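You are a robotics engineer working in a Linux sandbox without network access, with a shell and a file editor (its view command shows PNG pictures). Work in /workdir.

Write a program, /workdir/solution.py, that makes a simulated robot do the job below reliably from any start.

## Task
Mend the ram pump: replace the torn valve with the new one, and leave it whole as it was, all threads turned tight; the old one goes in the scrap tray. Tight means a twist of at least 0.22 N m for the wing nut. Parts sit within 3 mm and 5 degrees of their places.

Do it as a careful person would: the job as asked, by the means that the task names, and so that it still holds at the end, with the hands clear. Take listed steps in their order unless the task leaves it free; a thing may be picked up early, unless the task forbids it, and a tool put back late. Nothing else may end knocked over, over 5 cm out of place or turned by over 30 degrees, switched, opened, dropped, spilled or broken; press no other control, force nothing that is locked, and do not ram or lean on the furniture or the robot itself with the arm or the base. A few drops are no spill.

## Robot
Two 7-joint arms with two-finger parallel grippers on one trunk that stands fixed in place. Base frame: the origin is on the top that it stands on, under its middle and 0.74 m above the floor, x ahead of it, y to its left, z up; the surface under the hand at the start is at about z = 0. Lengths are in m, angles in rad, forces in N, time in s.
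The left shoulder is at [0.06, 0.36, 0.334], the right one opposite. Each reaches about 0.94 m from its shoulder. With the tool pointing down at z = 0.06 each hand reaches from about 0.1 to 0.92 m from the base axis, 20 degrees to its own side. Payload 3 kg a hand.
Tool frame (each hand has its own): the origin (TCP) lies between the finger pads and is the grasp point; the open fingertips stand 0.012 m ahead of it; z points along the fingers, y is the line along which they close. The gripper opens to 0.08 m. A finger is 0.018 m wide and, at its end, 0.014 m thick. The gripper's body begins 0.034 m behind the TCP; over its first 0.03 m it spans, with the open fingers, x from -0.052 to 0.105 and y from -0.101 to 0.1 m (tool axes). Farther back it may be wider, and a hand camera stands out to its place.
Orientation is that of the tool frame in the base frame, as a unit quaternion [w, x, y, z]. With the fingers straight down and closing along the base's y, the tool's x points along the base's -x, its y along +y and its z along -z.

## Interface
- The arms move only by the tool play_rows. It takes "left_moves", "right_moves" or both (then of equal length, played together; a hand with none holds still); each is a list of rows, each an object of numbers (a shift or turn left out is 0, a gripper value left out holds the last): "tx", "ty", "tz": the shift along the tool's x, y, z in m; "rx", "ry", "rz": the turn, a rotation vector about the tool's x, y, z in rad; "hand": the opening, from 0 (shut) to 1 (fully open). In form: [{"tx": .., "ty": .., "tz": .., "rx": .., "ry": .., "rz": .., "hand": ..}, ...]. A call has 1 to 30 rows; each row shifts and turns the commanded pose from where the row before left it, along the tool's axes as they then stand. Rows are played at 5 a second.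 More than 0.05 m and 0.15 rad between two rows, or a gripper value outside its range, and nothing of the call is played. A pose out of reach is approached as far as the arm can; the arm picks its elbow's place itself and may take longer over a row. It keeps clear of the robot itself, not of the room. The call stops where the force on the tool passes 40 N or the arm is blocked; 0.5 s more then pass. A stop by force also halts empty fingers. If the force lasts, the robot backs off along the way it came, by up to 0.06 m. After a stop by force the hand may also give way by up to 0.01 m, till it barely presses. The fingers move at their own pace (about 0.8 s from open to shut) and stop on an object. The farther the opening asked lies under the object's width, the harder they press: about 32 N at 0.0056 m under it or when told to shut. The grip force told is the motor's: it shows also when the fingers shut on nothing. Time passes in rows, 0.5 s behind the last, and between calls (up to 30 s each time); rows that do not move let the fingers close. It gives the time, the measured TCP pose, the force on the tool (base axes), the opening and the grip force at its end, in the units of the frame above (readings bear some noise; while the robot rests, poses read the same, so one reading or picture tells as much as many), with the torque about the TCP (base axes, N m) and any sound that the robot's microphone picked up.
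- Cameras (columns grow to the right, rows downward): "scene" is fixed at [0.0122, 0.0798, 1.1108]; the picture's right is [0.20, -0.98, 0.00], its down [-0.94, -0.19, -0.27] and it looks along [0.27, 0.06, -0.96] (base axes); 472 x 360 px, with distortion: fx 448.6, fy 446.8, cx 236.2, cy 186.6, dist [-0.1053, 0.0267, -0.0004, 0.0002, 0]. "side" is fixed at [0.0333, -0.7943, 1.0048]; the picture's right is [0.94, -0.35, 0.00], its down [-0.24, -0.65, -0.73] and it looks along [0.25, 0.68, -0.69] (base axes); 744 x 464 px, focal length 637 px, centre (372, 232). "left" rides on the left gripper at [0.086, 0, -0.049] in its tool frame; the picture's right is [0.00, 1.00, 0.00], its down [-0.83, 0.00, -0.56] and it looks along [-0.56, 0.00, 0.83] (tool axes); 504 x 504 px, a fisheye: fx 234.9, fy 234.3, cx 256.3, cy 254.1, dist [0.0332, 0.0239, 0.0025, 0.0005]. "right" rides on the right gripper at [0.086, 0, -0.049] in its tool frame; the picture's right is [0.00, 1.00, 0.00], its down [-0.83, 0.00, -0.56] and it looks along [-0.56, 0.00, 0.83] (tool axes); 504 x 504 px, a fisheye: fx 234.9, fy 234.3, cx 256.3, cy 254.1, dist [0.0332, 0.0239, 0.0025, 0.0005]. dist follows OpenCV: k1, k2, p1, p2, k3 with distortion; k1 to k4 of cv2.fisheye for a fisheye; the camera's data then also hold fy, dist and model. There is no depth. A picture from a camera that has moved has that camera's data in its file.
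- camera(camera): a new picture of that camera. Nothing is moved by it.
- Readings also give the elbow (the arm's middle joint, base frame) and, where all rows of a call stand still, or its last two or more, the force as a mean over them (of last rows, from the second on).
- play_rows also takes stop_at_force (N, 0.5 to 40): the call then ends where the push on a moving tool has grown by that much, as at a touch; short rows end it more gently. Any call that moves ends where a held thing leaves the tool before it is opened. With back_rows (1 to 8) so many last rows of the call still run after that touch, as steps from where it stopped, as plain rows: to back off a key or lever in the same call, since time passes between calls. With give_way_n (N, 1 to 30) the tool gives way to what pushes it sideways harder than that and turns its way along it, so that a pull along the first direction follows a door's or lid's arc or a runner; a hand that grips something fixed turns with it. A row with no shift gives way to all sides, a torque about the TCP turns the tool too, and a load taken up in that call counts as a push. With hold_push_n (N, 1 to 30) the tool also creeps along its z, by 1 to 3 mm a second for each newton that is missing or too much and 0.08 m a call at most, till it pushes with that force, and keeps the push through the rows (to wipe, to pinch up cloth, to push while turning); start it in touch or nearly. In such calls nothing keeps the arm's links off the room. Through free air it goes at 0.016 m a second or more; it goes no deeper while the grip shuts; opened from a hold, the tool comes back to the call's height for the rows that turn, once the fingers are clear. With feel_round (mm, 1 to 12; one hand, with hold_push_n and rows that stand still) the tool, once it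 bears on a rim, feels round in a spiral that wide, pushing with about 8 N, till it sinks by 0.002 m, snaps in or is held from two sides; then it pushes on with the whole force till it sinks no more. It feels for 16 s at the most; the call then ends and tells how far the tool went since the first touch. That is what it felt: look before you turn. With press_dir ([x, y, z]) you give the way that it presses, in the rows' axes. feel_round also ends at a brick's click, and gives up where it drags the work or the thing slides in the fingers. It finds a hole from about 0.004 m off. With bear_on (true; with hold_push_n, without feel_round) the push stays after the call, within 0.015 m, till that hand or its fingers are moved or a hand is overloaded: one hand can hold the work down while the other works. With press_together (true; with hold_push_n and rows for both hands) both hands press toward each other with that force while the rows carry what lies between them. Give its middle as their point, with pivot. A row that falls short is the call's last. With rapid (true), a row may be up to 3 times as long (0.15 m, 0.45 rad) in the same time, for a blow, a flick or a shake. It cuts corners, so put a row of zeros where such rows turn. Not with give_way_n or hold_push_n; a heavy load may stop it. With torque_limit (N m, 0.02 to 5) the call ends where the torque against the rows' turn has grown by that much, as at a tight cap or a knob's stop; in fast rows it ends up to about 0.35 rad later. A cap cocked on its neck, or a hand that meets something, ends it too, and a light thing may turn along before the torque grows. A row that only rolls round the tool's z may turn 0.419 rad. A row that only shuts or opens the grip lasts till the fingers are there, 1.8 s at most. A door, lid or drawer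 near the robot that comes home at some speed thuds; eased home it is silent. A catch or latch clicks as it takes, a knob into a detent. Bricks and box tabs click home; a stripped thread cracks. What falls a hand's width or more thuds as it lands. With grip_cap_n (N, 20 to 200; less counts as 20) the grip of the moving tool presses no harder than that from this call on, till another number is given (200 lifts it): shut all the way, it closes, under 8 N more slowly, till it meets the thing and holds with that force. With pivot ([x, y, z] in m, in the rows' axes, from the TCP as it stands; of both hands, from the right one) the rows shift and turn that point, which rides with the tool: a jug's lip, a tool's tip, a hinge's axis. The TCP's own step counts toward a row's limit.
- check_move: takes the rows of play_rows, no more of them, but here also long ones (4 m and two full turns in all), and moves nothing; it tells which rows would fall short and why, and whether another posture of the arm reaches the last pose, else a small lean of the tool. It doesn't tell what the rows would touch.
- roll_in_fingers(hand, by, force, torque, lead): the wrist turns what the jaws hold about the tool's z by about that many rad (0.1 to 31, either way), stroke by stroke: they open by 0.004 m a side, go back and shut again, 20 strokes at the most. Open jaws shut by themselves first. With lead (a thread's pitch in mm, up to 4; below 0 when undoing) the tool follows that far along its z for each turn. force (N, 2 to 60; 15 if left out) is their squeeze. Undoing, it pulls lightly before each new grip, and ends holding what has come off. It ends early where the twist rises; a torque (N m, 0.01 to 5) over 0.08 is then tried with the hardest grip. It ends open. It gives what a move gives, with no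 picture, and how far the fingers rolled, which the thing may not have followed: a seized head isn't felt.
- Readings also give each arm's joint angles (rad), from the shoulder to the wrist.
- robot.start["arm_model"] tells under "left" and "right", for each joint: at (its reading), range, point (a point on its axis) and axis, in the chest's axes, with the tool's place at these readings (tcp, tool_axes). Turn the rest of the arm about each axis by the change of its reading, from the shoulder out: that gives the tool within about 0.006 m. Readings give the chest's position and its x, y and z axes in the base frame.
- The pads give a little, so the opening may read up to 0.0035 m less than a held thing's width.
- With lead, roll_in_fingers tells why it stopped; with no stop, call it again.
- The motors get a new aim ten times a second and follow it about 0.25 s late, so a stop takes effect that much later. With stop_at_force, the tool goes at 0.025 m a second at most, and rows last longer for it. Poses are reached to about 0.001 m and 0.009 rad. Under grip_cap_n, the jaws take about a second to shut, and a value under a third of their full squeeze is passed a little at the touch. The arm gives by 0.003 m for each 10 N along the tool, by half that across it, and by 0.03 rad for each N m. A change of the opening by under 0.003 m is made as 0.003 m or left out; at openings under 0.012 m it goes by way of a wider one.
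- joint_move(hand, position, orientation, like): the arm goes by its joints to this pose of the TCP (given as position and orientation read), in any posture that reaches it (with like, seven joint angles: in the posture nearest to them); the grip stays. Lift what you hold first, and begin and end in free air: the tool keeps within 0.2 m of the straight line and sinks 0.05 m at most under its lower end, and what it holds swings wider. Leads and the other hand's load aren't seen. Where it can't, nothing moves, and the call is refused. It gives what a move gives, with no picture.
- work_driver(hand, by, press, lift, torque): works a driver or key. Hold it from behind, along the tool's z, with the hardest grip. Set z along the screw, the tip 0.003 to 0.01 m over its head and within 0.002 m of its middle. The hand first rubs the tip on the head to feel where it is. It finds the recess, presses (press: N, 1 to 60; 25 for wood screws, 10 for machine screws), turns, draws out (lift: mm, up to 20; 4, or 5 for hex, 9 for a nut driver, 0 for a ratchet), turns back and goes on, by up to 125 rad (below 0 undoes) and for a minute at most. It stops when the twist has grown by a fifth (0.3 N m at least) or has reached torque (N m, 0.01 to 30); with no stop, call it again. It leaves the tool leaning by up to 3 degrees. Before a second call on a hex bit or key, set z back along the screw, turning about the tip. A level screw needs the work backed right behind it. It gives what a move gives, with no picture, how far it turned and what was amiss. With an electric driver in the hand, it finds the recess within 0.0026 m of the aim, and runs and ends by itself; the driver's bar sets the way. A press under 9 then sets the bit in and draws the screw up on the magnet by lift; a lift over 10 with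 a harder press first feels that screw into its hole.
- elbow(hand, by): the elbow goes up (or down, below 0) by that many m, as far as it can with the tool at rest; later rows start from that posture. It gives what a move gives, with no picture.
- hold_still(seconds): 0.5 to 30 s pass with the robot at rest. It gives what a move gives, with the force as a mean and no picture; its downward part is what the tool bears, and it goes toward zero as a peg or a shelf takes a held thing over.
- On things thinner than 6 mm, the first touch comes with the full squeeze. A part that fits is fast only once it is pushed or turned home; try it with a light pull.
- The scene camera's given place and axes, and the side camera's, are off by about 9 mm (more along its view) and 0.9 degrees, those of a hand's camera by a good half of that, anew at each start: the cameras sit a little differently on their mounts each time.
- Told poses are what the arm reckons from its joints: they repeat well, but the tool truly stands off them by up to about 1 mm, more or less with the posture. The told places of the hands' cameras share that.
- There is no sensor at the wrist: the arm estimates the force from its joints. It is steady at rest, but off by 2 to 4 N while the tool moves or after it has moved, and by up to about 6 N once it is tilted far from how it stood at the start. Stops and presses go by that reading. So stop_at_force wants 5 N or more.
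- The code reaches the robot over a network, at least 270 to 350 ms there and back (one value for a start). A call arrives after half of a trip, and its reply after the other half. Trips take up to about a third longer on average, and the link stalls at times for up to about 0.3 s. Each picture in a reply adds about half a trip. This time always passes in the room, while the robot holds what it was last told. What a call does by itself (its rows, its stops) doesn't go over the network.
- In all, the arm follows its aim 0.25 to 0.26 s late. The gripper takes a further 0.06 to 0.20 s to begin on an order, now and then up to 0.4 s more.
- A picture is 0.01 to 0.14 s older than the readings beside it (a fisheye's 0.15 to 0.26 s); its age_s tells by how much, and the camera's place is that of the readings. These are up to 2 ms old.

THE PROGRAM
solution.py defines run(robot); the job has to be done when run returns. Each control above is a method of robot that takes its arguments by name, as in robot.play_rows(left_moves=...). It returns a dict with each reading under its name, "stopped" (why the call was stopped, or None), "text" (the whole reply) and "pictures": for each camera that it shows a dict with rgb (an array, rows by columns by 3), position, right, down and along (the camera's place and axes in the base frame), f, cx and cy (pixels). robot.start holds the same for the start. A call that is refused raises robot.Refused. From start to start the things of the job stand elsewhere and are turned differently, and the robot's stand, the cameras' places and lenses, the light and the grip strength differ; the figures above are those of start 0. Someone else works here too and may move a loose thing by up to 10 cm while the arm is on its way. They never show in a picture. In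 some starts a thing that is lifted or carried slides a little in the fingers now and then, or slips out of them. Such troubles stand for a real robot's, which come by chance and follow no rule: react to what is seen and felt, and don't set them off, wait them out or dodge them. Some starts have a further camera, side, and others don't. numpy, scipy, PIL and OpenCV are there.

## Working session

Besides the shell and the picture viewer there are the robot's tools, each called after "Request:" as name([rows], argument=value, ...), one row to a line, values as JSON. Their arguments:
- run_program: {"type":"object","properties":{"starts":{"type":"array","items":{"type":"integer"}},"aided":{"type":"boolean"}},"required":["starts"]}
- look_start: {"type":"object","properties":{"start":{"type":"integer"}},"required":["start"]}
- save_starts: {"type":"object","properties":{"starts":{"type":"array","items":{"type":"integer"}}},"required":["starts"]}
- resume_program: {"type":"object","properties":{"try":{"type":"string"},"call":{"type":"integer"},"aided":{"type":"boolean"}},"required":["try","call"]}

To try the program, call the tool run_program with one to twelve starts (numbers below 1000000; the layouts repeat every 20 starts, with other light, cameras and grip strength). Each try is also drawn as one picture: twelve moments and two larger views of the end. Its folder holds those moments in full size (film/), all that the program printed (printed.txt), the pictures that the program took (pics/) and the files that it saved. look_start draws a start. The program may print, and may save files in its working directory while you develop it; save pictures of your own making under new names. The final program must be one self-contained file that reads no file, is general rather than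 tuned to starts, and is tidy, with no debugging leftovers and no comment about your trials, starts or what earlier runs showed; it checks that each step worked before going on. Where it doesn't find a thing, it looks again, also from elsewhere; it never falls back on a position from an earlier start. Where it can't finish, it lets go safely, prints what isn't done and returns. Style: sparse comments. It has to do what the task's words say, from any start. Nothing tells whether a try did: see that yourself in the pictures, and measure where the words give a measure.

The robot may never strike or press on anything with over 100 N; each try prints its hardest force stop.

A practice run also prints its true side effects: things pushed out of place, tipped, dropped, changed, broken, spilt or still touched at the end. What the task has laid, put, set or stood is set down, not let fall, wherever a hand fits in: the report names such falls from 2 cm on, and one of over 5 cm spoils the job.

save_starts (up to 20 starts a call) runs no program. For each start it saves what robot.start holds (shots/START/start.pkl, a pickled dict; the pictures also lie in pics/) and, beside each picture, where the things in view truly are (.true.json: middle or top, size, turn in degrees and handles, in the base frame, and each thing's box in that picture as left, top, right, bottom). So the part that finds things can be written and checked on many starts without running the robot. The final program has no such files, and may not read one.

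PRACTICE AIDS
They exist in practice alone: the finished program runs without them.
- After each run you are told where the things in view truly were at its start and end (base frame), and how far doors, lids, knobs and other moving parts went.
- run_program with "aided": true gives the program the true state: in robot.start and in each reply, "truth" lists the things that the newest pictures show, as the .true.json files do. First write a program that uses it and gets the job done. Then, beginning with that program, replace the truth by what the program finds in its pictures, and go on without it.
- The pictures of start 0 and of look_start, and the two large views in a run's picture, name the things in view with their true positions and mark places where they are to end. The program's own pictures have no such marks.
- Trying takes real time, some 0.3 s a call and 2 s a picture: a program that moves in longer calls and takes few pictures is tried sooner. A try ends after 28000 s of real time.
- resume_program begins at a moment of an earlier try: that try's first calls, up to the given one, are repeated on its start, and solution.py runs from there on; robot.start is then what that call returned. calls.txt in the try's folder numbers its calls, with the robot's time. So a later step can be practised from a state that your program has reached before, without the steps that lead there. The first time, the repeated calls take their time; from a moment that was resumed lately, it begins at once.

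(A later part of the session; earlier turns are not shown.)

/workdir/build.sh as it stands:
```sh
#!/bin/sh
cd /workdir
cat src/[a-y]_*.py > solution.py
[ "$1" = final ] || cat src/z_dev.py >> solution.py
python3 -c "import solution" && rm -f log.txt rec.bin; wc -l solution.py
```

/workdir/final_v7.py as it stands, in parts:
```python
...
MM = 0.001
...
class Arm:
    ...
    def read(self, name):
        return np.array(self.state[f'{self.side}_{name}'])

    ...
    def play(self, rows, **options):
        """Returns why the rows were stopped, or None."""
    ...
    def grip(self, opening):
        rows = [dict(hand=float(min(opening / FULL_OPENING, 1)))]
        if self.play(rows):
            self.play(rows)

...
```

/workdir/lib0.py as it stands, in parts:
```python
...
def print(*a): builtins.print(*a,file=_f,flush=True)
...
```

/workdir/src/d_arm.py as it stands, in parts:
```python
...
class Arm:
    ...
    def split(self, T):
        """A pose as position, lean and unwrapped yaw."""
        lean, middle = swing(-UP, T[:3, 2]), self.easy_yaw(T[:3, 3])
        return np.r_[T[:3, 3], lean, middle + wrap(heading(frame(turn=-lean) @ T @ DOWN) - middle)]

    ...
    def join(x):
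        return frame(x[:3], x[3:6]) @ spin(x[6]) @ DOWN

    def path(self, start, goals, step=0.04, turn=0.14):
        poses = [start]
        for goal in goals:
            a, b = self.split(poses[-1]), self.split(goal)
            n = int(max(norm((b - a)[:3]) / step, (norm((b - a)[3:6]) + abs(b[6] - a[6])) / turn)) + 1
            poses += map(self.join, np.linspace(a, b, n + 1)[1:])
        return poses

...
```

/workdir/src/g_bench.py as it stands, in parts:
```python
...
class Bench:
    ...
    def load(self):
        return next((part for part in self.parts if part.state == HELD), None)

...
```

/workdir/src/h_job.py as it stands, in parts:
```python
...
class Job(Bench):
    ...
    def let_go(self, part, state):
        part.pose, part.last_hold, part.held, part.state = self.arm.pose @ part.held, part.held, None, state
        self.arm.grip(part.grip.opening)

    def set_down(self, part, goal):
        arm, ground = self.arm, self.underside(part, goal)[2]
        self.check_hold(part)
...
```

```bash
cd /workdir && cat > tl.py <<'E'
import json,glob,sys,os,numpy as np
R='runs/'+sys.argv[1]; lo,hi=(int(a) for a in sys.argv[2:4]) if len(sys.argv)>2 else (0,9999)
T={int(l.split()[0]):float(l.split()[1]) for l in open(R+'/calls.txt')}
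num=lambda p:int(os.path.basename(p).split('_')[0])
last=None;out=[]
for p in sorted(glob.glob(R+'/pics/*_right.json'),key=num):
    n=num(p)
    if n==0 or not lo<=n<=hi: continue
    d=json.load(open(p))
    Rm=np.array([d[k] for k in('right','down','along')]).T@np.array([[0,1,0],[-0.8271,0,-0.562],[-0.562,0,0.8271]])
    t=np.array(d['position'])-Rm@[0.0861,0,-0.0489]
    if last is None or np.linalg.norm(t-last)>(0.02 if len(sys.argv)<=2 else 0): out.append('%d@%d(%d %d %d)'%(n,T.get(n-1,0),*(t*1e3)))
    last=t
print(' '.join(out))
E
python3 tl.py 060_start352
```

```text
7@9(320 -219 419) 11@19(279 80 420) 15@25(398 120 420) 19@31(420 -199 419) 24@36(308 65 378) 29@47(308 66 270) 44@68(308 66 380) 49@75(364 -114 175) 54@83(362 -114 212) 61@93(362 -114 175) 66@99(363 -114 198) 72@109(181 52 139) 83@126(179 53 167) 88@136(180 53 139) 96@145(319 123 251) 112@170(320 124 207) 246@379(210 -60 44) 252@388(210 -59 65) 258@397(319 13 252) 268@413(319 14 207) 396@624(434 -420 45) 403@632(434 -419 65) 421@662(319 69 228) 429@674(584 -419 43) 435@681(584 -419 66) 452@705(319 69 180) 460@716(390 -269 122) 467@726(389 -269 148) 483@752(319 69 126) 490@765(176 51 91) 494@772(176 51 62) 506@791(180 51 121) 527@824(341 -106 117) 530@827(353 -114 65) 536@837(363 -119 46) 545@847(525 -330 51) 551@856(524 -343 68) 561@871(525 -330 119) 564@878(525 -330 65) 574@890(525 -330 44) 583@906(319 69 126) 591@915(320 70 89) 595@920(320 70 128) 604@933(389 -269 192) 607@936(388 -270 136) 624@960(320 69 180) 627@963(319 70 209) 636@976(310 -153 121) 643@987(310 -154 142) 650@1001(313 -151 192) 653@1005(313 -150 138) 663@1020(312 -152 117) 673@1034(319 70 180) 684@1050(318 68 202) 693@1067(584 -420 113) 696@1071(585 -419 58) 704@1087(585 -419 38) 713@1099(319 69 228) 717@1103(320 69 195) 721@1111(319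 69 235) 729@1121(435 -420 115) 732@1130(434 -419 59) 752@1159(319 14 230) 755@1165(319 13 255) 763@1177(451 -419 57) 769@1185(459 -419 77) 777@1199(450 -419 114) 780@1202(448 -418 60) 789@1216(449 -419 39) 799@1230(320 14 228) 915@1415(209 -60 115) 918@1418(210 -60 59) 927@1432(210 -60 39) 934@1440(319 124 229) 1053@1626(320 13 251) 1063@1642(319 15 207) 1069@1650(319 125 251) 1082@1671(318 125 207) 1089@1678(319 15 252) 1100@1695(319 14 207) 1107@1702(319 123 252) 1117@1718(319 123 207) 1124@1726(319 14 251) 1135@1740(319 14 206) 1141@1749(320 124 251) 1153@1766(319 123 206) 1160@1774(319 14 252) 1173@1794(320 14 207) 1180@0(319 124 252) 1190@0(319 124 207) 1197@0(319 14 252) 1209@0(320 14 206) 1217@0(319 123 251) 1227@0(319 124 206) 1232@0(320 68 270)
```

```bash
cd /workdir && cat > solution.py <<'E'
def run(robot):
    print([l for l in robot.start['text'].split('\n') if 'stop' in l])
    r = robot.play_rows(right_moves=[{}])
    print([l for l in r['text'].split('\n') if 'stop' in l])
E
sed -n 520,545p runs/060_start352/calls.txt | tr '\n' ';'
```

```text
520 811.1 s check_move;521 812.5 s play_rows;522 818.8 s play_rows;523 820.3 s play_rows;524 821.6 s play_rows;525 822.7 s play_rows;526 824.0 s play_rows;527 825.1 s play_rows;528 825.5 s camera;529 827.1 s play_rows;530 828.3 s play_rows;531 829.5 s play_rows;532 830.6 s play_rows;533 832.9 s play_rows;534 836.8 s play_rows;535 837.9 s play_rows;536 838.3 s camera;537 840.0 s play_rows;538 841.5 s play_rows;539 842.6 s play_rows;540 842.9 s camera;541 844.1 s check_move;542 845.8 s play_rows;543 846.3 s check_move;544 847.6 s play_rows;545 850.9 s play_rows;
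```

Request:
resume_program(try="060_start352", call=585)

```text
start 352: the program ran to its end; ended at 912 s after 1 calls; force stops 1, the hardest at 40 N; side effects: none; picture: runs/061_start352/film.png
truly, at the start (base frame, m): new valve middle [0.363, -0.119, 0.011], turned -154.0 degrees; air dome middle [0.32, 0.07, 0.132], turned -90.0 degrees; yoke bar middle [0.32, 0.07, 0.187], turned -90.0 degrees; wing nut middle [0.32, 0.125, 0.202], turned -90.0 degrees; wing nut middle [0.32, 0.015, 0.202], turned -90.0 degrees; ram scrap top [0.176, 0.053, 0.004], turned 3.0 degrees; leaflet middle [0.5, 0.339, 0.133], turned -86.0 degrees; tin oiler middle [0.45, -0.13, 0.088], turned -86.0 degrees
truly, at the end (base frame, m): new valve middle [0.32, 0.07, 0.081], turned -77.0 degrees; air dome middle [0.314, -0.151, 0.062], turned -101.0 degrees; yoke bar middle [0.586, -0.42, 0.005], turned -135.0 degrees; wing nut middle [0.21, -0.06, 0.011], turned 134.0 degrees; wing nut middle [0.435, -0.42, 0.011], turned 118.0 degrees; torn valve middle [0.177, 0.051, 0.015], turned 5.0 degrees; ram scrap top [0.176, 0.053, 0.004], turned 3.0 degrees; tin oiler middle [0.45, -0.13, 0.088], turned -86.0 degrees; scrap tray middle [0.176, 0.053, 0.014], turned 3.0 degrees
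['stops so far: 1, the hardest at 40 N']
['stops so far: 1, the hardest at 40 N']
```

```bash
cd /workdir && cat > tl.py <<'E'
import json,glob,sys,os,numpy as np
R='runs/'+sys.argv[1]; lo,hi=(int(a) for a in sys.argv[2:4]) if len(sys.argv)>2 else (0,9999)
cams=[(int(l.split()[0]),float(l.split()[1])) for l in open(R+'/calls.txt') if 'camera' in l]
num=lambda p:int(os.path.basename(p).split('_')[0])
last=None;out=[]
for p,(n,s) in zip([p for p in sorted(glob.glob(R+'/pics/*_right.json'),key=num) if num(p)],cams):
    if not lo<=n<=hi: continue
    d=json.load(open(p))
    Rm=np.array([d[k] for k in('right','down','along')]).T@np.array([[0,1,0],[-0.8271,0,-0.562],[-0.562,0,0.8271]])
    t=np.array(d['position'])-Rm@[0.0861,0,-0.0489]
    if last is None or np.linalg.norm(t-last)>(0.02 if len(sys.argv)<=2 else 0): out.append('%d/p%d@%d(%d %d %d)'%(n,num(p),s,*(t*1e3)))
    last=t
print(' '.join(out))
E
python3 tl.py 060_start352 360 760; python3 - <<'E'
L=[l.split() for l in open('/workdir/runs/060_start352/calls.txt')]
print(' '.join('%s%s:%.1f'%(b[0],b[3][:2] if b[3]!='play_rows' else '',float(b[1])-float(a[1])) for a,b in zip(L,L[1:]) if 555<=int(b[0])<=640))
E
```

```text
372/p421@581(319 69 228) 380/p429@596(584 -419 43) 386/p435@606(584 -419 66) 402/p452@632(319 69 180) 410/p460@645(390 -269 122) 416/p467@655(389 -269 148) 432/p483@679(319 69 126) 438/p490@689(176 51 91) 442/p494@692(176 51 62) 450/p502@704(176 51 72) 454/p506@710(180 51 121) 458/p510@715(180 51 119) 462/p515@721(180 51 120) 466/p519@726(179 51 119) 474/p527@737(341 -106 117) 477/p530@741(353 -114 65) 483/p536@752(363 -119 46) 491/p545@766(525 -330 51) 497/p551@776(524 -343 68) 507/p561@793(525 -330 119) 510/p564@796(525 -330 65) 519/p574@810(525 -330 44) 528/p583@825(319 69 126) 536/p591@838(320 70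 89) 540/p595@842(320 70 128) 548/p604@853(389 -269 192) 551/p607@856(388 -270 136) 560/p616@871(389 -269 117) 568/p624@883(320 69 180) 571/p627@887(319 70 209) 579/p636@900(310 -153 121) 586/p643@911(310 -154 142) 593/p650@918(313 -151 192) 596/p653@921(313 -150 138) 606/p663@936(312 -152 117) 615/p673@949(319 70 180) 622/p680@958(319 69 162) 626/p684@963(318 68 202) 635/p693@976(584 -420 113) 638/p696@979(585 -419 58) 646/p704@992(585 -419 38) 654/p713@1007(319 69 228) 658/p717@1015(320 69 195) 662/p721@1020(319 69 235) 670/p729@1031(435 -420 115) 673/p732@1034(434 -419 59) 682/p742@1049(435 -421 40) 692/p752@1067(319 14 230) 695/p755@1071(319 13 255) 703/p763@1087(451 -419 57) 709/p769@1096(459 -419 77) 716/p777@1103(450 -419 114) 719/p780@1106(448 -418 60) 728/p789@1121(449 -419 39) 738/p799@1139(320 14 228) 742/p803@1144(319 14 214) 749/p810@1155(319 14 213) 757/p819@1168(319 14 213)
555:1.1 556:1.1 557:2.2 558:1.9 559:1.1 560ca:0.3 561ch:1.0 562:1.2 563:5.1 564:1.1 565:1.1 566:1.1 567:1.1 568ca:0.4 569:3.0 570:1.2 571ca:0.5 572ch:2.2 573ch:0.5 574ch:0.5 575:1.8 576:4.5 577:1.1 578:1.2 579ca:0.4 580:3.2 581:2.4 582:1.2 583:1.5 584:1.5 585:1.2 586ca:0.4 587ch:1.1 588:1.1 589ch:0.4 590:1.5 591:1.3 592:1.1 593ca:0.5 594:1.6 595:1.2 596ca:0.4 597:4.5 598:1.1 599:1.3 600:1.2 601:1.1 602:1.4 603:1.2 604:2.0 605:1.1 606ca:0.3 607ch:1.2 608:1.1 609:4.3 610:1.1 611:1.1 612:1.2 613:1.1 614:1.3 615ca:0.4 616:1.5 617:1.1 618:1.2 619:1.1 620:2.8 621:1.1 622ca:0.4 623:1.9 624:1.6 625:1.1 626ca:0.4 627ch:0.9 628:1.5 629ch:0.4 630:1.2 631:4.6 632:1.1 633:1.0 634:1.1 635ca:0.5 636:1.5 637:1.1 638ca:0.4 639:4.5 640:1.2
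```

```bash
cd /workdir && cat > solution.py <<'E'
def show(r):
    print([l[:150] for l in r['text'].split('\n') if 'stop' in l], r['right_position'], r['right_force'], r['right_width'])
def run(robot):
    show(robot.start)
    for k in range(2):
        show(robot.play_rows(right_moves=[dict(hand=1.0)]))
E
```

```text
(no output)
```

Request:
resume_program(try="060_start352", call=581)

```text
start 352: the program ran to its end; ended at 908 s after 2 calls; force stops 1, the hardest at 40 N; side effects: none; picture: runs/062_start352/film.png
truly, at the start (base frame, m): new valve middle [0.363, -0.119, 0.011], turned -154.0 degrees; air dome middle [0.32, 0.07, 0.132], turned -90.0 degrees; yoke bar middle [0.32, 0.07, 0.187], turned -90.0 degrees; wing nut middle [0.32, 0.125, 0.202], turned -90.0 degrees; wing nut middle [0.32, 0.015, 0.202], turned -90.0 degrees; ram scrap top [0.176, 0.053, 0.004], turned 3.0 degrees; leaflet middle [0.5, 0.339, 0.133], turned -86.0 degrees; tin oiler middle [0.45, -0.13, 0.088], turned -86.0 degrees
truly, at the end (base frame, m): new valve middle [0.32, 0.07, 0.081], turned -77.0 degrees; air dome middle [0.314, -0.151, 0.062], turned -101.0 degrees; yoke bar middle [0.586, -0.42, 0.005], turned -135.0 degrees; wing nut middle [0.21, -0.06, 0.011], turned 134.0 degrees; wing nut middle [0.435, -0.42, 0.011], turned 118.0 degrees; torn valve middle [0.177, 0.051, 0.015], turned 5.0 degrees; ram scrap top [0.176, 0.053, 0.004], turned 3.0 degrees; tin oiler middle [0.45, -0.13, 0.088], turned -86.0 degrees; scrap tray middle [0.176, 0.053, 0.014], turned 3.0 degrees
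["stopped in row 7 (right hand): the force on the tool changed by as much as was asked; the commanded pose now lies on the row's line, as far along as t"] [0.3106, -0.1545, 0.0929] [0.2, 0.3, -5.7] 0.057
['stops so far: 1, the hardest at 40 N', 'stopped in row 1 (right hand): the force on the tool passed its limit at 40 N (the readings are from after the stop); the commanded pose is now the me'] [0.3112, -0.1539, 0.0927] [-0.3, 1.0, 1.5] 0.0774
['stops so far: 1, the hardest at 40 N'] [0.311, -0.1538, 0.0927] [-0.4, 0.8, 1.4] 0.08
```

```bash
cd /workdir && cat > solution.py <<'E'
def show(r):
    print([l[:90] for l in r['text'].split('\n') if 'stop' in l], r['right_position'], r['right_force'], r['right_width'])
def run(robot):
    show(robot.start)
    show(robot.play_rows(right_moves=[dict(tz=-0.0015)]))
    show(robot.play_rows(right_moves=[dict(hand=1.0)]))
E
```

```text
(no output)
```

Request:
resume_program(try="060_start352", call=581)

```text
start 352: the program ran to its end; ended at 908 s after 2 calls; force stops 0; side effects: none; picture: runs/063_start352/film.png
truly, at the start (base frame, m): new valve middle [0.363, -0.119, 0.011], turned -154.0 degrees; air dome middle [0.32, 0.07, 0.132], turned -90.0 degrees; yoke bar middle [0.32, 0.07, 0.187], turned -90.0 degrees; wing nut middle [0.32, 0.125, 0.202], turned -90.0 degrees; wing nut middle [0.32, 0.015, 0.202], turned -90.0 degrees; ram scrap top [0.176, 0.053, 0.004], turned 3.0 degrees; leaflet middle [0.5, 0.339, 0.133], turned -86.0 degrees; tin oiler middle [0.45, -0.13, 0.088], turned -86.0 degrees
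truly, at the end (base frame, m): new valve middle [0.32, 0.07, 0.081], turned -77.0 degrees; air dome middle [0.315, -0.15, 0.062], turned -101.0 degrees; yoke bar middle [0.586, -0.42, 0.005], turned -135.0 degrees; wing nut middle [0.21, -0.06, 0.011], turned 134.0 degrees; wing nut middle [0.435, -0.42, 0.011], turned 118.0 degrees; torn valve middle [0.177, 0.051, 0.015], turned 5.0 degrees; ram scrap top [0.176, 0.053, 0.004], turned 3.0 degrees; tin oiler middle [0.45, -0.13, 0.088], turned -86.0 degrees; scrap tray middle [0.176, 0.053, 0.014], turned 3.0 degrees
['stopped in row 7 (right hand): the force on the tool changed by as much as was asked; the '] [0.3106, -0.1545, 0.0929] [0.2, 0.3, -5.7] 0.057
[] [0.3105, -0.1544, 0.0937] [0.1, 0.4, -5.9] 0.057
[] [0.3112, -0.1544, 0.0941] [0.1, 0.7, -0.6] 0.0797
```

```bash
cd /workdir && cp final_v7.py solution.py && python3 tl.py 059_start347 100 1000
```

```text
107/p131@159(270 273 207) 116/p142@172(270 274 208) 124/p151@184(270 273 209) 132/p160@195(269 273 209) 143/p172@211(270 274 210) 153/p183@225(270 273 210) 163/p194@239(270 274 212) 175/p207@256(270 274 212) 184/p217@269(270 274 212) 193/p227@282(270 274 214) 200/p235@291(270 274 231) 207/p242@302(178 30 44) 213/p249@311(180 30 64) 218/p254@317(269 164 251) 229/p266@333(270 164 206) 232/p269@336(270 164 206) 243/p281@351(270 164 207) 251/p289@362(270 164 208) 260/p299@375(270 164 209) 270/p310@389(270 164 209) 278/p318@401(270 164 209) 286/p327@413(270 163 211) 294/p335@426(271 163 211) 303/p345@439(270 163 212) 315/p358@455(269 163 212) 327/p370@471(270 163 212) 336/p380@484(269 163 213) 343/p387@494(269 164 231) 349/p394@504(255 -89 44) 355/p400@513(255 -90 65) 366/p412@531(270 218 227) 373/p419@542(285 0 42) 379/p425@551(285 0 67) 392/p439@569(270 218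 180) 400/p447@585(540 -104 122) 406/p454@594(540 -104 142) 422/p470@617(270 219 126) 428/p477@627(358 -143 97) 432/p481@630(358 -142 66) 434/p483@632(358 -142 66) 440/p489@642(362 -132 75) 444/p493@648(354 -150 119) 449/p499@656(353 -149 120) 454/p504@663(353 -149 120) 458/p508@669(354 -148 269) 465/p515@678(200 -44 118) 468/p518@681(199 -44 64) 477/p528@694(199 -44 44) 486/p537@709(269 218 125) 494/p545@723(269 219 89) 498/p550@727(269 219 128) 506/p558@738(539 -103 192) 509/p561@741(540 -105 137) 515/p567@751(539 -105 117) 523/p576@766(270 219 180) 530/p583@774(271 219 166) 534/p587@779(270 218 206) 542/p595@789(286 0 112) 545/p598@791(285 0 58) 554/p607@805(285 0 37) 562/p616@817(270 219 227) 569/p623@828(270 219 194) 573/p627@832(270 219 234) 581/p635@841(255 -89 114) 584/p638@844(255 -89 59) 593/p648@858(255 -90 39) 602/p657@870(270 164 269) 606/p661@875(270 164 269) 610/p665@880(270 164 250) 614/p669@885(270 164 249) 619/p674@892(320 -219 419) 622/p678@896(279 79 419) 625/p681@903(400 120 419) 628/p684@907(418 -199 420) 632/p688@914(284 71 175) 637/p693@920(284 72 175) 641/p697@925(285 72 174) 645/p701@930(285 72 187) 652/p709@944(263 30 112) 655/p712@947(274 49 61) 663/p720@961(275 62 187) 667/p724@966(275 62 175) 671/p728@970(275 62 176) 675/p732@975(275 62 174) 683/p741@994(264 31 111) 686/p744@996(275 50 62) 694/p752@1011(274 63 187) 698/p756@1016(276 64 175) 702/p760@1021(275 63 176) 706/p764@1026(275 63 174) 716/p775@1049(264 31 112) 719/p778@1052(274 48 61) 727/p786@1066(275 62 187) 731/p790@1071(275 63 174) 735/p794@1076(274 63 176) 739/p798@1081(275 63 175) 757/p817@1116(271 47 175) 761/p821@1121(271 47 176) 765/p825@1126(271 47 174) 769/p829@1131(272 47 187) 776/p836@1145(246 15 112) 779/p839@1148(257 26 58) 788/p848@1161(265 35 38) 799/p860@1177(186 -38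 45) 807/p868@1188(179 -45 139) 811/p872@1193(179 -44 139) 815/p876@1198(179 -44 139) 819/p880@1203(180 -45 139) 830/p891@1223(190 -32 114) 833/p895@1226(190 -32 59) 841/p903@1238(190 -32 39) 851/p913@1255(269 164 228) 858/p920@1263(269 164 213) 865/p927@1273(270 164 213) 873/p935@1286(269 163 212) 883/p946@1300(270 163 213) 893/p956@1315(269 164 212) 903/p966@1328(270 164 211) 912/p975@1341(270 164 211) 922/p985@1356(270 163 210) 931/p995@1368(270 163 209) 942/p1006@1383(269 163 208) 950/p1014@1395(269 164 207) 958/p1022@1408(270 164 208) 966/p1030@1417(180 30 113) 969/p1033@1420(180 30 59) 975/p1039@1430(180 29 39) 983/p1048@1442(270 274 228) 990/p1055@1450(270 274 213) 999/p1064@1463(269 274 214)
```

```bash
cd /workdir && python3 - <<'E'
import cv2,numpy as np
ims=[cv2.imread('runs/059_start347/pics/%d_right.png'%n)[40:400,70:440] for n in (697,712,744,778,821,839)]
cv2.imwrite('v347.png',np.vstack([np.hstack(ims[:3]),np.hstack(ims[3:])]))
E
```

```text
(no output)
```

View /workdir/v347.png

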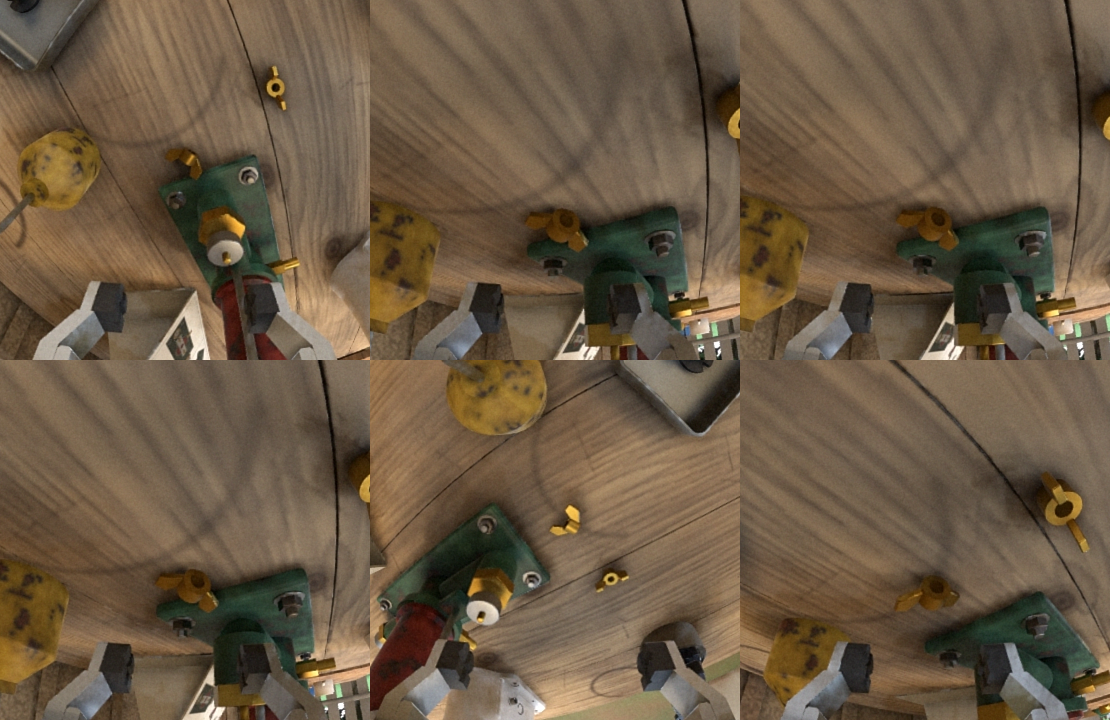

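```bash
cd /workdir && python3 - <<'E'
p='src/h_job.py'; s=open(p).read()
a="""        part.pose, part.last_hold, part.held, part.state = self.arm.pose @ part.held, part.held, None, state
        self.arm.grip(part.grip.opening)
"""
b="""        part.pose, part.last_hold, part.held, part.state = self.arm.pose @ part.held, part.held, None, state
        if part is self.dome:  # its knob is close under the palm
            self.arm.play([dict(tz=-1.5 * MM)])
        self.arm.grip(part.grip.opening)
"""
assert s.count(a)==1
open(p,'w').write(s.replace(a,b))
E
./build.sh final && awk 'length>120{print FILENAME": "FNR}' solution.py; cp solution.py final_v8.py; diff final_v7.py final_v8.py
```

```text
1668 solution.py
1338a1339,1340
>         if part is self.dome:  # its knob is close under the palm
>             self.arm.play([dict(tz=-1.5 * MM)])
```

Request:
run_program(starts=[380,381,382,383,384,385,386,387,388,389,390,392])

```text
start 380: the program ran to its end; ended at 1492 s after 1057 calls; force stops 0; side effects: none; picture: runs/064_start380/film.png
truly, at the start (base frame, m): new valve middle [0.263, 0.118, 0.011], turned -72.0 degrees; air dome middle [0.37, 0.12, 0.132], turned -90.0 degrees; yoke bar middle [0.37, 0.12, 0.187], turned -90.0 degrees; wing nut middle [0.37, 0.175, 0.202], turned -90.0 degrees; wing nut middle [0.37, 0.065, 0.202], turned -90.0 degrees; ram scrap top [0.316, -0.123, 0.004], turned -68.0 degrees; leaflet middle [0.551, 0.42, 0.133], turned -79.0 degrees; tin oiler middle [0.5, -0.08, 0.088], turned -86.0 degrees; scrap tray middle [0.316, -0.123, 0.014], turned -68.0 degrees
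truly, at the end (base frame, m): new valve middle [0.37, 0.12, 0.081], turned -31.0 degrees; air dome middle [0.37, 0.121, 0.132], turned -91.0 degrees; yoke bar middle [0.37, 0.121, 0.187], turned -90.0 degrees; wing nut middle [0.37, 0.175, 0.202], turned -123.0 degrees; wing nut middle [0.37, 0.065, 0.202], turned -124.0 degrees; torn valve middle [0.316, -0.121, 0.015], turned -67.0 degrees; ram scrap top [0.316, -0.123, 0.004], turned -68.0 degrees; tin oiler middle [0.5, -0.08, 0.088], turned -86.0 degrees; scrap tray middle [0.316, -0.123, 0.014], turned -68.0 degrees; leaflet middle [0.551, 0.42, 0.133], turned -79.0 degrees
The pump is mended.

start 381: the program ran to its end; ended at 1486 s after 1021 calls; force stops 0; side effects: none; picture: runs/064_start381/film.png
truly, at the start (base frame, m): new valve middle [0.264, -0.103, 0.011], turned 59.0 degrees; air dome middle [0.37, 0.07, 0.132], turned -90.0 degrees; yoke bar middle [0.37, 0.07, 0.187], turned -90.0 degrees; wing nut middle [0.37, 0.125, 0.202], turned -90.0 degrees; wing nut middle [0.37, 0.015, 0.202], turned -90.0 degrees; ram scrap top [0.405, -0.276, 0.004], turned -103.0 degrees; leaflet middle [0.611, 0.37, 0.133], turned -105.0 degrees; tin oiler middle [0.5, -0.13, 0.088], turned -86.0 degrees; scrap tray middle [0.405, -0.276, 0.014], turned -103.0 degrees
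truly, at the end (base frame, m): new valve middle [0.37, 0.069, 0.081], turned -51.0 degrees; air dome middle [0.37, 0.069, 0.132], turned -150.0 degrees; yoke bar middle [0.37, 0.07, 0.187], turned -90.0 degrees; wing nut middle [0.37, 0.125, 0.202], turned 51.0 degrees; wing nut middle [0.37, 0.015, 0.202], turned -126.0 degrees; torn valve middle [0.406, -0.275, 0.015], turned -111.0 degrees; ram scrap top [0.405, -0.276, 0.004], turned -103.0 degrees; tin oiler middle [0.5, -0.13, 0.088], turned -86.0 degrees
Trying again: a move was stopped: stopped in row 11 (right hand): the held thing left the tool; the commanded pose is now the measured one
Trying again: a move was stopped: stopped in row 16 (right hand): the held thing left the tool; the commanded pose is now the measured one
The pump is mended.

start 382: the program ran to its end; ended at 1400 s after 1004 calls; force stops 0; side effects: none; picture: runs/064_start382/film.png
truly, at the start (base frame, m): new valve middle [0.217, -0.065, 0.011], turned 17.0 degrees; air dome middle [0.37, 0.07, 0.132], turned -90.0 degrees; yoke bar middle [0.37, 0.07, 0.187], turned -90.0 degrees; wing nut middle [0.37, 0.125, 0.202], turned -90.0 degrees; wing nut middle [0.37, 0.015, 0.202], turned -90.0 degrees; ram scrap top [0.359, -0.14, 0.004], turned 174.0 degrees; tin oiler middle [0.5, -0.13, 0.088], turned -86.0 degrees; leaflet middle [0.653, 0.26, 0.133], turned -100.0 degrees
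truly, at the end (base frame, m): new valve middle [0.37, 0.07, 0.081], turned -33.0 degrees; air dome middle [0.37, 0.069, 0.132], turned -91.0 degrees; yoke bar middle [0.371, 0.07, 0.187], turned -90.0 degrees; wing nut middle [0.37, 0.125, 0.202], turned -103.0 degrees; wing nut middle [0.37, 0.015, 0.202], turned 43.0 degrees; torn valve middle [0.36, -0.14, 0.015], turned -99.0 degrees; ram scrap top [0.359, -0.14, 0.004], turned 174.0 degrees; tin oiler middle [0.5, -0.13, 0.088], turned -86.0 degrees; scrap tray middle [0.359, -0.14, 0.014], turned 174.0 degrees; leaflet middle [0.653, 0.26, 0.133], turned -100.0 degrees
The pump is mended.

start 383: the program ran to its end; ended at 1407 s after 967 calls; force stops 0; side effects: none; picture: runs/064_start383/film.png
truly, at the start (base frame, m): new valve middle [0.142, 0.106, 0.011], turned 94.0 degrees; air dome middle [0.32, 0.17, 0.132], turned -90.0 degrees; yoke bar middle [0.32, 0.17, 0.187], turned -90.0 degrees; wing nut middle [0.32, 0.225, 0.202], turned -90.0 degrees; wing nut middle [0.32, 0.115, 0.202], turned -90.0 degrees; ram scrap top [0.26, -0.091, 0.004], turned -62.0 degrees; leaflet middle [0.505, 0.364, 0.133], turned -86.0 degrees; tin oiler middle [0.45, -0.03, 0.088], turned -86.0 degrees
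truly, at the end (base frame, m): new valve middle [0.32, 0.169, 0.081], turned 60.0 degrees; air dome middle [0.321, 0.17, 0.132], turned -92.0 degrees; yoke bar middle [0.32, 0.17, 0.187], turned -90.0 degrees; wing nut middle [0.32, 0.225, 0.202], turned -113.0 degrees; wing nut middle [0.32, 0.115, 0.202], turned -118.0 degrees; torn valve middle [0.261, -0.092, 0.015], turned -114.0 degrees; ram scrap top [0.26, -0.091, 0.004], turned -62.0 degrees; leaflet middle [0.505, 0.364, 0.133], turned -86.0 degrees; tin oiler middle [0.45, -0.03, 0.088], turned -86.0 degrees; scrap tray middle [0.26, -0.091, 0.014], turned -62.0 degrees
The pump is mended.

start 384: the program ran to its end; ended at 1453 s after 1048 calls; force stops 0; side effects: none; picture: runs/064_start384/film.png
truly, at the start (base frame, m): new valve middle [0.206, 0.055, 0.011], turned -102.0 degrees; air dome middle [0.32, 0.07, 0.132], turned -90.0 degrees; yoke bar middle [0.32, 0.07, 0.187], turned -90.0 degrees; wing nut middle [0.32, 0.125, 0.202], turned -90.0 degrees; wing nut middle [0.32, 0.015, 0.202], turned -90.0 degrees; ram scrap top [0.116, -0.146, 0.004], turned -34.0 degrees; leaflet middle [0.607, 0.356, 0.133], turned -96.0 degrees; tin oiler middle [0.45, -0.13, 0.088], turned -86.0 degrees
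truly, at the end (base frame, m): new valve middle [0.319, 0.07, 0.081], turned -47.0 degrees; air dome middle [0.32, 0.07, 0.132], turned -91.0 degrees; yoke bar middle [0.32, 0.07, 0.187], turned -90.0 degrees; wing nut middle [0.32, 0.125, 0.202], turned 78.0 degrees; wing nut middle [0.32, 0.015, 0.202], turned -136.0 degrees; torn valve middle [0.114, -0.15, 0.015], turned -97.0 degrees; ram scrap top [0.116, -0.146, 0.004], turned -34.0 degrees; tin oiler middle [0.45, -0.13, 0.088], turned -86.0 degrees
The pump is mended.

start 385: the program ran to its end; ended at 1451 s after 1039 calls; force stops 0; side effects: none; picture: runs/064_start385/film.png
truly, at the start (base frame, m): new valve middle [0.215, -0.079, 0.011], turned -25.0 degrees; air dome middle [0.32, 0.02, 0.132], turned -90.0 degrees; yoke bar middle [0.32, 0.02, 0.187], turned -90.0 degrees; wing nut middle [0.32, 0.075, 0.202], turned -90.0 degrees; wing nut middle [0.32, -0.035, 0.202], turned -90.0 degrees; ram scrap top [0.249, -0.242, 0.004], turned -114.0 degrees; leaflet middle [0.623, 0.213, 0.133], turned -88.0 degrees
truly, at the end (base frame, m): new valve middle [0.321, 0.02, 0.081], turned 2.0 degrees; air dome middle [0.32, 0.02, 0.132], turned -90.0 degrees; yoke bar middle [0.32, 0.02, 0.187], turned -90.0 degrees; wing nut middle [0.32, 0.075, 0.202], turned -115.0 degrees; wing nut middle [0.32, -0.035, 0.202], turned -131.0 degrees; torn valve middle [0.25, -0.243, 0.015], turned -62.0 degrees; ram scrap top [0.249, -0.242, 0.004], turned -114.0 degrees; tin oiler middle [0.45, -0.18, 0.088], turned -86.0 degrees; scrap tray middle [0.249, -0.242, 0.014], turned -114.0 degrees; leaflet middle [0.623, 0.213, 0.133], turned -88.0 degrees
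Trying again: a move was stopped: stopped in row 7 (right hand): the held thing left the tool; the commanded pose is now the measured one
The pump is mended.

start 386: the program ran to its end; ended at 1472 s after 1029 calls; force stops 0; side effects: none; picture: runs/064_start386/film.png
truly, at the start (base frame, m): new valve middle [0.285, -0.195, 0.011], turned -20.0 degrees; air dome middle [0.37, 0.12, 0.132], turned -90.0 degrees; yoke bar middle [0.37, 0.12, 0.187], turned -90.0 degrees; wing nut middle [0.37, 0.175, 0.202], turned -90.0 degrees; wing nut middle [0.37, 0.065, 0.202], turned -90.0 degrees; ram scrap top [0.431, -0.223, 0.004], turned -118.0 degrees; leaflet middle [0.641, 0.446, 0.133], turned -100.0 degrees; tin oiler middle [0.5, -0.08, 0.088], turned -86.0 degrees
truly, at the end (base frame, m): new valve middle [0.37, 0.121, 0.081], turned -41.0 degrees; air dome middle [0.37, 0.12, 0.132], turned -108.0 degrees; yoke bar middle [0.37, 0.12, 0.187], turned -90.0 degrees; wing nut middle [0.37, 0.175, 0.202], turned -102.0 degrees; wing nut middle [0.37, 0.065, 0.202], turned -135.0 degrees; torn valve middle [0.431, -0.225, 0.015], turned -40.0 degrees; ram scrap top [0.431, -0.223, 0.004], turned -118.0 degrees; tin oiler middle [0.5, -0.08, 0.088], turned -86.0 degrees
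Trying again: the air dome is not where it should be
The pump is mended.

start 387: the program ran to its end; ended at 4018 s after 3057 calls; force stops 20, the hardest at 50 N; side effects: none; picture: runs/064_start387/film.png
truly, at the start (base frame, m): new valve middle [0.2, -0.044, 0.011], turned 165.0 degrees; air dome middle [0.27, 0.22, 0.132], turned -90.0 degrees; yoke bar middle [0.27, 0.22, 0.187], turned -90.0 degrees; wing nut middle [0.27, 0.275, 0.202], turned -90.0 degrees; wing nut middle [0.27, 0.165, 0.202], turned -90.0 degrees; ram scrap top [0.354, -0.147, 0.004], turned -68.0 degrees; leaflet middle [0.49, 0.451, 0.133], turned -104.0 degrees
truly, at the end (base frame, m): new valve middle [0.2, -0.044, 0.011], turned 165.0 degrees; air dome middle [0.27, 0.22, 0.132], turned -90.0 degrees; yoke bar middle [0.269, 0.221, 0.196], turned -92.0 degrees; wing nut middle [0.27, 0.275, 0.202], turned -89.0 degrees; wing nut middle [0.18, 0.029, 0.011], turned -179.0 degrees; ram scrap top [0.354, -0.147, 0.004], turned -68.0 degrees; tin oiler middle [0.4, 0.02, 0.088], turned -86.0 degrees; leaflet middle [0.482, 0.588, 0.133], turned -112.0 degrees
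ed one
Trying again: a move was stopped: stopped in row 5 (right hand): the force on the tool passed its limit at 40 N (the readings are from after the stop); the commanded pose is now the measured one
Trying again: a move was stopped: stopped in row 5 (right hand): the force on the tool passed its limit at 42 N (the readings are from after the stop); the commanded pose is now the measured one
Trying again: a move was stopped: stopped in row 7 (right hand): the force on the tool passed its limit at 48 N (the readings are from after the stop); the commanded pose is now the measured one
Trying again: a move was stopped: stopped in row 6 (right hand): the force on the tool passed its limit at 40 N (the readings are from after the stop); the commanded pose is now the measured one
Trying again: a move was stopped: stopped in row 6 (right hand): the force on the tool passed its limit at 44 N (the readings are from after the stop); the commanded pose is now the measured one
Trying again: a move was stopped: stopped in row 5 (right hand): the force on the tool passed its limit at 40 N (the readings are from after the stop); the commanded pose is now the measured one
Trying again: a move was stopped: stopped in row 5 (right hand): the force on the tool passed its limit at 45 N (the readings are from after the stop); the commanded pose is now the measured one
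Trying again: a move was stopped: stopped in row 5 (right hand): the force on the tool passed its limit at 44 N (the readings are from after the stop); the commanded pose is now the measured one
Trying again: a move was stopped: stopped in row 6 (right hand): the force on the tool passed its limit at 50 N (the readings are from after the stop); the commanded pose is now the measured one
Trying again: the arm fell short of its way
Trying again: a move was stopped: stopped in row 5 (right hand): the force on the tool passed its limit at 45 N (the readings are from after the stop); the commanded pose is now the measured one
Trying again: a move was stopped: stopped in row 5 (right hand): the force on the tool passed its limit at 40 N (the readings are from after the stop); the commanded pose is now the measured one
Giving up: the hand cannot get at the yoke
Not done: the new valve is not in its place
Not done: the yoke is not in its place
Not done: the wing nut is not in its place
Not done: the wing nut is not in its place
Not done: the torn valve is not in the scrap tray
Not done: the wing nuts are not tightened

start 388: the program ran to its end; ended at 1506 s after 1025 calls; force stops 0; side effects: none; picture: runs/064_start388/film.png
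truly, at the start (base frame, m): new valve middle [0.241, 0.016, 0.011], turned -52.0 degrees; air dome middle [0.37, 0.12, 0.132], turned -90.0 degrees; yoke bar middle [0.37, 0.12, 0.187], turned -90.0 degrees; wing nut middle [0.37, 0.175, 0.202], turned -90.0 degrees; wing nut middle [0.37, 0.065, 0.202], turned -90.0 degrees; ram scrap top [0.127, -0.091, 0.004], turned -11.0 degrees; leaflet middle [0.621, 0.287, 0.133], turned -99.0 degrees
truly, at the end (base frame, m): new valve middle [0.37, 0.12, 0.081], turned -50.0 degrees; air dome middle [0.37, 0.12, 0.132], turned -90.0 degrees; yoke bar middle [0.371, 0.121, 0.187], turned -90.0 degrees; wing nut middle [0.37, 0.175, 0.202], turned -136.0 degrees; wing nut middle [0.37, 0.065, 0.202], turned -102.0 degrees; torn valve middle [0.128, -0.093, 0.015], turned -23.0 degrees; ram scrap top [0.127, -0.091, 0.004], turned -11.0 degrees; tin oiler middle [0.5, -0.08, 0.088], turned -86.0 degrees; leaflet middle [0.621, 0.287, 0.133], turned -99.0 degrees
The pump is mended.

start 389: the program ran to its end; ended at 2371 s after 1639 calls; force stops 0; side effects: none; picture: runs/064_start389/film.png
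truly, at the start (base frame, m): new valve middle [0.401, -0.044, 0.011], turned -125.0 degrees; air dome middle [0.27, 0.07, 0.132], turned -90.0 degrees; yoke bar middle [0.27, 0.07, 0.187], turned -90.0 degrees; wing nut middle [0.27, 0.125, 0.202], turned -90.0 degrees; wing nut middle [0.27, 0.015, 0.202], turned -90.0 degrees; ram scrap top [0.2, -0.259, 0.004], turned -121.0 degrees; leaflet middle [0.454, 0.436, 0.133], turned -93.0 degrees
truly, at the end (base frame, m): new valve middle [0.27, 0.071, 0.081], turned -170.0 degrees; air dome middle [0.27, 0.071, 0.132], turned 44.0 degrees; yoke bar middle [0.271, 0.071, 0.187], turned -89.0 degrees; wing nut middle [0.27, 0.125, 0.202], turned 72.0 degrees; wing nut middle [0.27, 0.015, 0.202], turned 68.0 degrees; torn valve middle [0.214, -0.239, 0.015], turned -97.0 degrees; ram scrap top [0.2, -0.259, 0.004], turned -121.0 degrees; tin oiler middle [0.4, -0.13, 0.088], turned -86.0 degrees
Trying again: a move was stopped: stopped in row 17 (right hand): the held thing left the tool; the commanded pose is now the measured one
Trying again: the yoke is not where it should be
Trying again: a move was stopped: stopped in row 29 (right hand): the held thing left the tool; the commanded pose is now the measured one
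Trying again: a move was stopped: stopped in row 20 (right hand): the held thing left the tool; the commanded pose is now the measured one
Trying again: a move was stopped: stopped in row 18 (right hand): the held thing left the tool; the commanded pose is now the measured one
The pump is mended.

start 390: the program ran to its end; ended at 1525 s after 1039 calls; force stops 0; side effects: none; picture: runs/064_start390/film.png
truly, at the start (base frame, m): new valve middle [0.107, 0.118, 0.011], turned -169.0 degrees; air dome middle [0.27, 0.12, 0.132], turned -90.0 degrees; yoke bar middle [0.27, 0.12, 0.187], turned -90.0 degrees; wing nut middle [0.27, 0.175, 0.202], turned -90.0 degrees; wing nut middle [0.27, 0.065, 0.202], turned -90.0 degrees; ram scrap top [0.262, -0.15, 0.004], turned -61.0 degrees; leaflet middle [0.472, 0.393, 0.133], turned -78.0 degrees; tin oiler middle [0.4, -0.08, 0.088], turned -86.0 degrees
truly, at the end (base frame, m): new valve middle [0.27, 0.119, 0.081], turned 21.0 degrees; air dome middle [0.27, 0.12, 0.132], turned -91.0 degrees; yoke bar middle [0.269, 0.12, 0.187], turned -90.0 degrees; wing nut middle [0.27, 0.175, 0.202], turned -121.0 degrees; wing nut middle [0.27, 0.065, 0.202], turned -93.0 degrees; torn valve middle [0.263, -0.148, 0.015], turned -24.0 degrees; ram scrap top [0.262, -0.15, 0.004], turned -61.0 degrees; tin oiler middle [0.4, -0.08, 0.088], turned -86.0 degrees; leaflet middle [0.472, 0.393, 0.133], turned -78.0 degrees; scrap tray middle [0.262, -0.15, 0.014], turned -61.0 degrees
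Trying again: the air dome has slid in the fingers
The pump is mended.

start 392: the program ran to its end; ended at 1628 s after 1105 calls; force stops 0; side effects: none; picture: runs/064_start392/film.png
truly, at the start (base frame, m): new valve middle [0.363, -0.119, 0.011], turned -154.0 degrees; air dome middle [0.32, 0.07, 0.132], turned -90.0 degrees; yoke bar middle [0.32, 0.07, 0.187], turned -90.0 degrees; wing nut middle [0.32, 0.125, 0.202], turned -90.0 degrees; wing nut middle [0.32, 0.015, 0.202], turned -90.0 degrees; ram scrap top [0.176, 0.053, 0.004], turned 3.0 degrees; leaflet middle [0.5, 0.339, 0.133], turned -86.0 degrees
truly, at the end (base frame, m): new valve middle [0.32, 0.07, 0.081], turned -79.0 degrees; air dome middle [0.32, 0.07, 0.132], turned -91.0 degrees; yoke bar middle [0.32, 0.07, 0.187], turned -90.0 degrees; wing nut middle [0.32, 0.125, 0.202], turned -113.0 degrees; wing nut middle [0.32, 0.015, 0.202], turned -124.0 degrees; torn valve middle [0.178, 0.054, 0.015], turned -93.0 degrees; ram scrap top [0.176, 0.053, 0.004], turned 3.0 degrees; scrap tray middle [0.176, 0.053, 0.014], turned 3.0 degrees; tin oiler middle [0.45, -0.13, 0.088], turned -86.0 degrees; leaflet middle [0.5, 0.339, 0.133], turned -86.0 degrees
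The pump is mended.
```

```bash
cd /workdir && cut -c1-125 runs/064_start387/printed.txt | sed 's/Trying again: //; s/a move was stopped: stopped in //; s/ (right hand): the force on the tool passed its limit at/ F/; s/(the read.*//' | tr '\n' ';'; echo; python3 tl.py 064_start387 | tr ' ' '\n' | awk '/@/{printf "%s ", $0; next}{printf "%s ", $0}' | cut -c1-3500
```

```text
row 28 F 40 N ;row 7 F 40 N ;row 5 F 44 N ;row 5 F 44 N ;row 5 F 46 N ;row 6 F 40 N ;row 7 F 44 N ;row 5 F 40 N ;row 5 F 40 N ;row 5 F 42 N ;row 7 F 48 N ;row 6 F 40 N ;row 6 F 44 N ;row 5 F 40 N ;row 5 F 45 N ;row 5 F 44 N ;row 6 F 50 N ;the arm fell short of its way;row 5 F 45 N ;row 5 F 40 N ;Giving up: the hand cannot get at the yoke;Not done: the new valve is not in its place;Not done: the yoke is not in its place;Not done: the wing nut is not in its place;Not done: the wing nut is not in its place;Not done: the torn valve is not in the scrap tray;Not done: the wing nuts are not tightened;
6/p7@6(319 -219 420) 9/p10@10(279 80 419) 12/p15@17(399 120 420) 15/p19@21(418 -199 419) 19/p24@28(267 225 379) 23/p29@32(266 225 269) 35/p43@48(267 225 380) 39/p49@58(202 -39 140) 43/p54@63(204 -39 269) 56/p70@79(360 -146 308) 78/p97@113(321 -219 419) 81/p100@117(281 80 421) 84/p104@123(400 119 419) 87/p107@127(421 -199 418) 92/p113@135(341 296 177) 108/p132@158(374 260 187) 124/p150@181(524 240 140) 148/p176@206(429 248 140) 164/p194@231(269 273 332) 183/p215@263(269 164 252) 194/p227@279(269 165 207) 307/p349@437(179 29 45) 335/p378@475(269 219 250) 352/p396@500(321 -219 420) 355/p399@503(280 80 421) 358/p403@510(399 119 419) 361/p406@514(420 -199 419) 366/p411@524(380 275 139) 370/p415@528(380 275 166) 374/p419@533(380 275 198) 402/p448@551(560 254 140) 418/p465@573(245 -11 140) 437/p485@601(269 221 321)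 453/p501@621(269 220 249) 472/p521@643(269 223 302) 475/p524@646(269 222 247) 506/p556@692(321 -219 421) 509/p559@696(280 80 419) 512/p562@702(400 119 419) 515/p566@706(420 -199 421) 520/p571@716(377 279 138) 524/p575@720(377 279 167) 529/p580@726(378 279 199) 545/p596@740(559 247 140) 569/p621@766(186 23 141) 589/p642@798(269 219 322) 605/p658@818(269 220 249) 624/p678@840(269 222 302) 627/p681@843(268 223 247) 656/p711@886(320 -219 421) 659/p714@890(279 80 420) 662/p717@897(400 119 420) 665/p720@901(420 -199 419) 670/p725@910(377 279 138) 674/p729@915(376 279 167) 678/p734@919(378 279 198) 694/p750@934(560 248 140) 718/p774@959(246 -15 139) 738/p795@988(269 220 322) 754/p811@1008(269 220 250) 773/p831@1030(269 222 302) 776/p834@1033(268 222 247) 805/p864@1077(319 -219 420) 808/p867@1081(280 79 420) 811/p870@1088(400 119 419) 814/p873@1092(418 -199 420) 819/p878@1100(377 278 140) 823/p882@1104(377 279 167) 827/p886@1109(378 277 198) 843/p902@1123(558 248 140) 867/p927@1149(242 -14 140) 886/p946@1176(270 219 320) 902/p963@1196(269 220 250) 1007/p1070@1354(319 -219 420) 1010/p1073@1358(282 80 418) 1013/p1076@1365(399 120 420) 1016/p1079@1369(419 -199 418) 1022/p1085@1379(377 279 140) 1026/p1089@1384(378 279 167) 1031/p1094@1389(378 278 198) 1047/p1111@1403(559 247 140) 1071/p1135@1429(182 17 141) 1090/p1154@1458(270 220 322) 1106/p1171@1478(269 219 249) 1125/p1190@1501(269 223 302) 1128/p1193@1503(268 221 246) 1157/p1222@1546(321 -219 420) 1160/p1226@1550(279 79 418) 1163/p1229@1556(400 119 420) 1166/p1232@1561(418 -199 421) 1171/p1237@1569(377 278 140) 1175/p1241@1573(378 279 167) 1180/p1246@1579(377 278 198) 1196/p1262@1593(559 248 139) 1221/p1287@1619(183 27 140) 1241/p1308@1651(269 221 322) 1257/p1324@1671(269 219 250) 1276/p1343@1693(267 222 302) 1279/p1346@1695(268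 223 247) 1310/p1378@1740(320 -219 419) 1313/p1381@1744(279 80 419) 1316/p1384@1750(400 120 419) 1319/p1387@1754(418 -199 418) 1324/p1392@1762(377 279 141) 1328/p1396@1767(377 279 167) 1333/p1401@1772(378 278 198) 1349/p1417@1787(558 249 139) 1373/p1442@1812(185 12 140) 1392/p1461@1843(271 220 321) 1408/p1477@1863(269 220 249) 1427/p1496@1885(269 222 303) 1430/p1499@1888(269 222 247) 1489/p1559@1972(320 -218 421) 1492/p1562@1976(280 80 419) 1495/p1565@1983(400 119 419) 1498/p1568@1987(420 -200 418) 1503/p1573@1996(376 279 139) 1507/p1577@2001(377 278 168) 1511/p1581@2006(378 279 197) 1527/p1598@2020(560 248 140) 1551/p1622@2045(246 -15 142) 1570/p1641@2073(269 221 323) 1586/p1657@2093(269 219 250) 1629/p1701@2159(338 221 207) 1633/p1705@2163(338 221 187) 1637/p1709@2168(338 221 218) 1641/p1713@2172(339 221 198) 1653/p1725@2187(338 219 188) 1663/p1735@2197(302 300 198)
```

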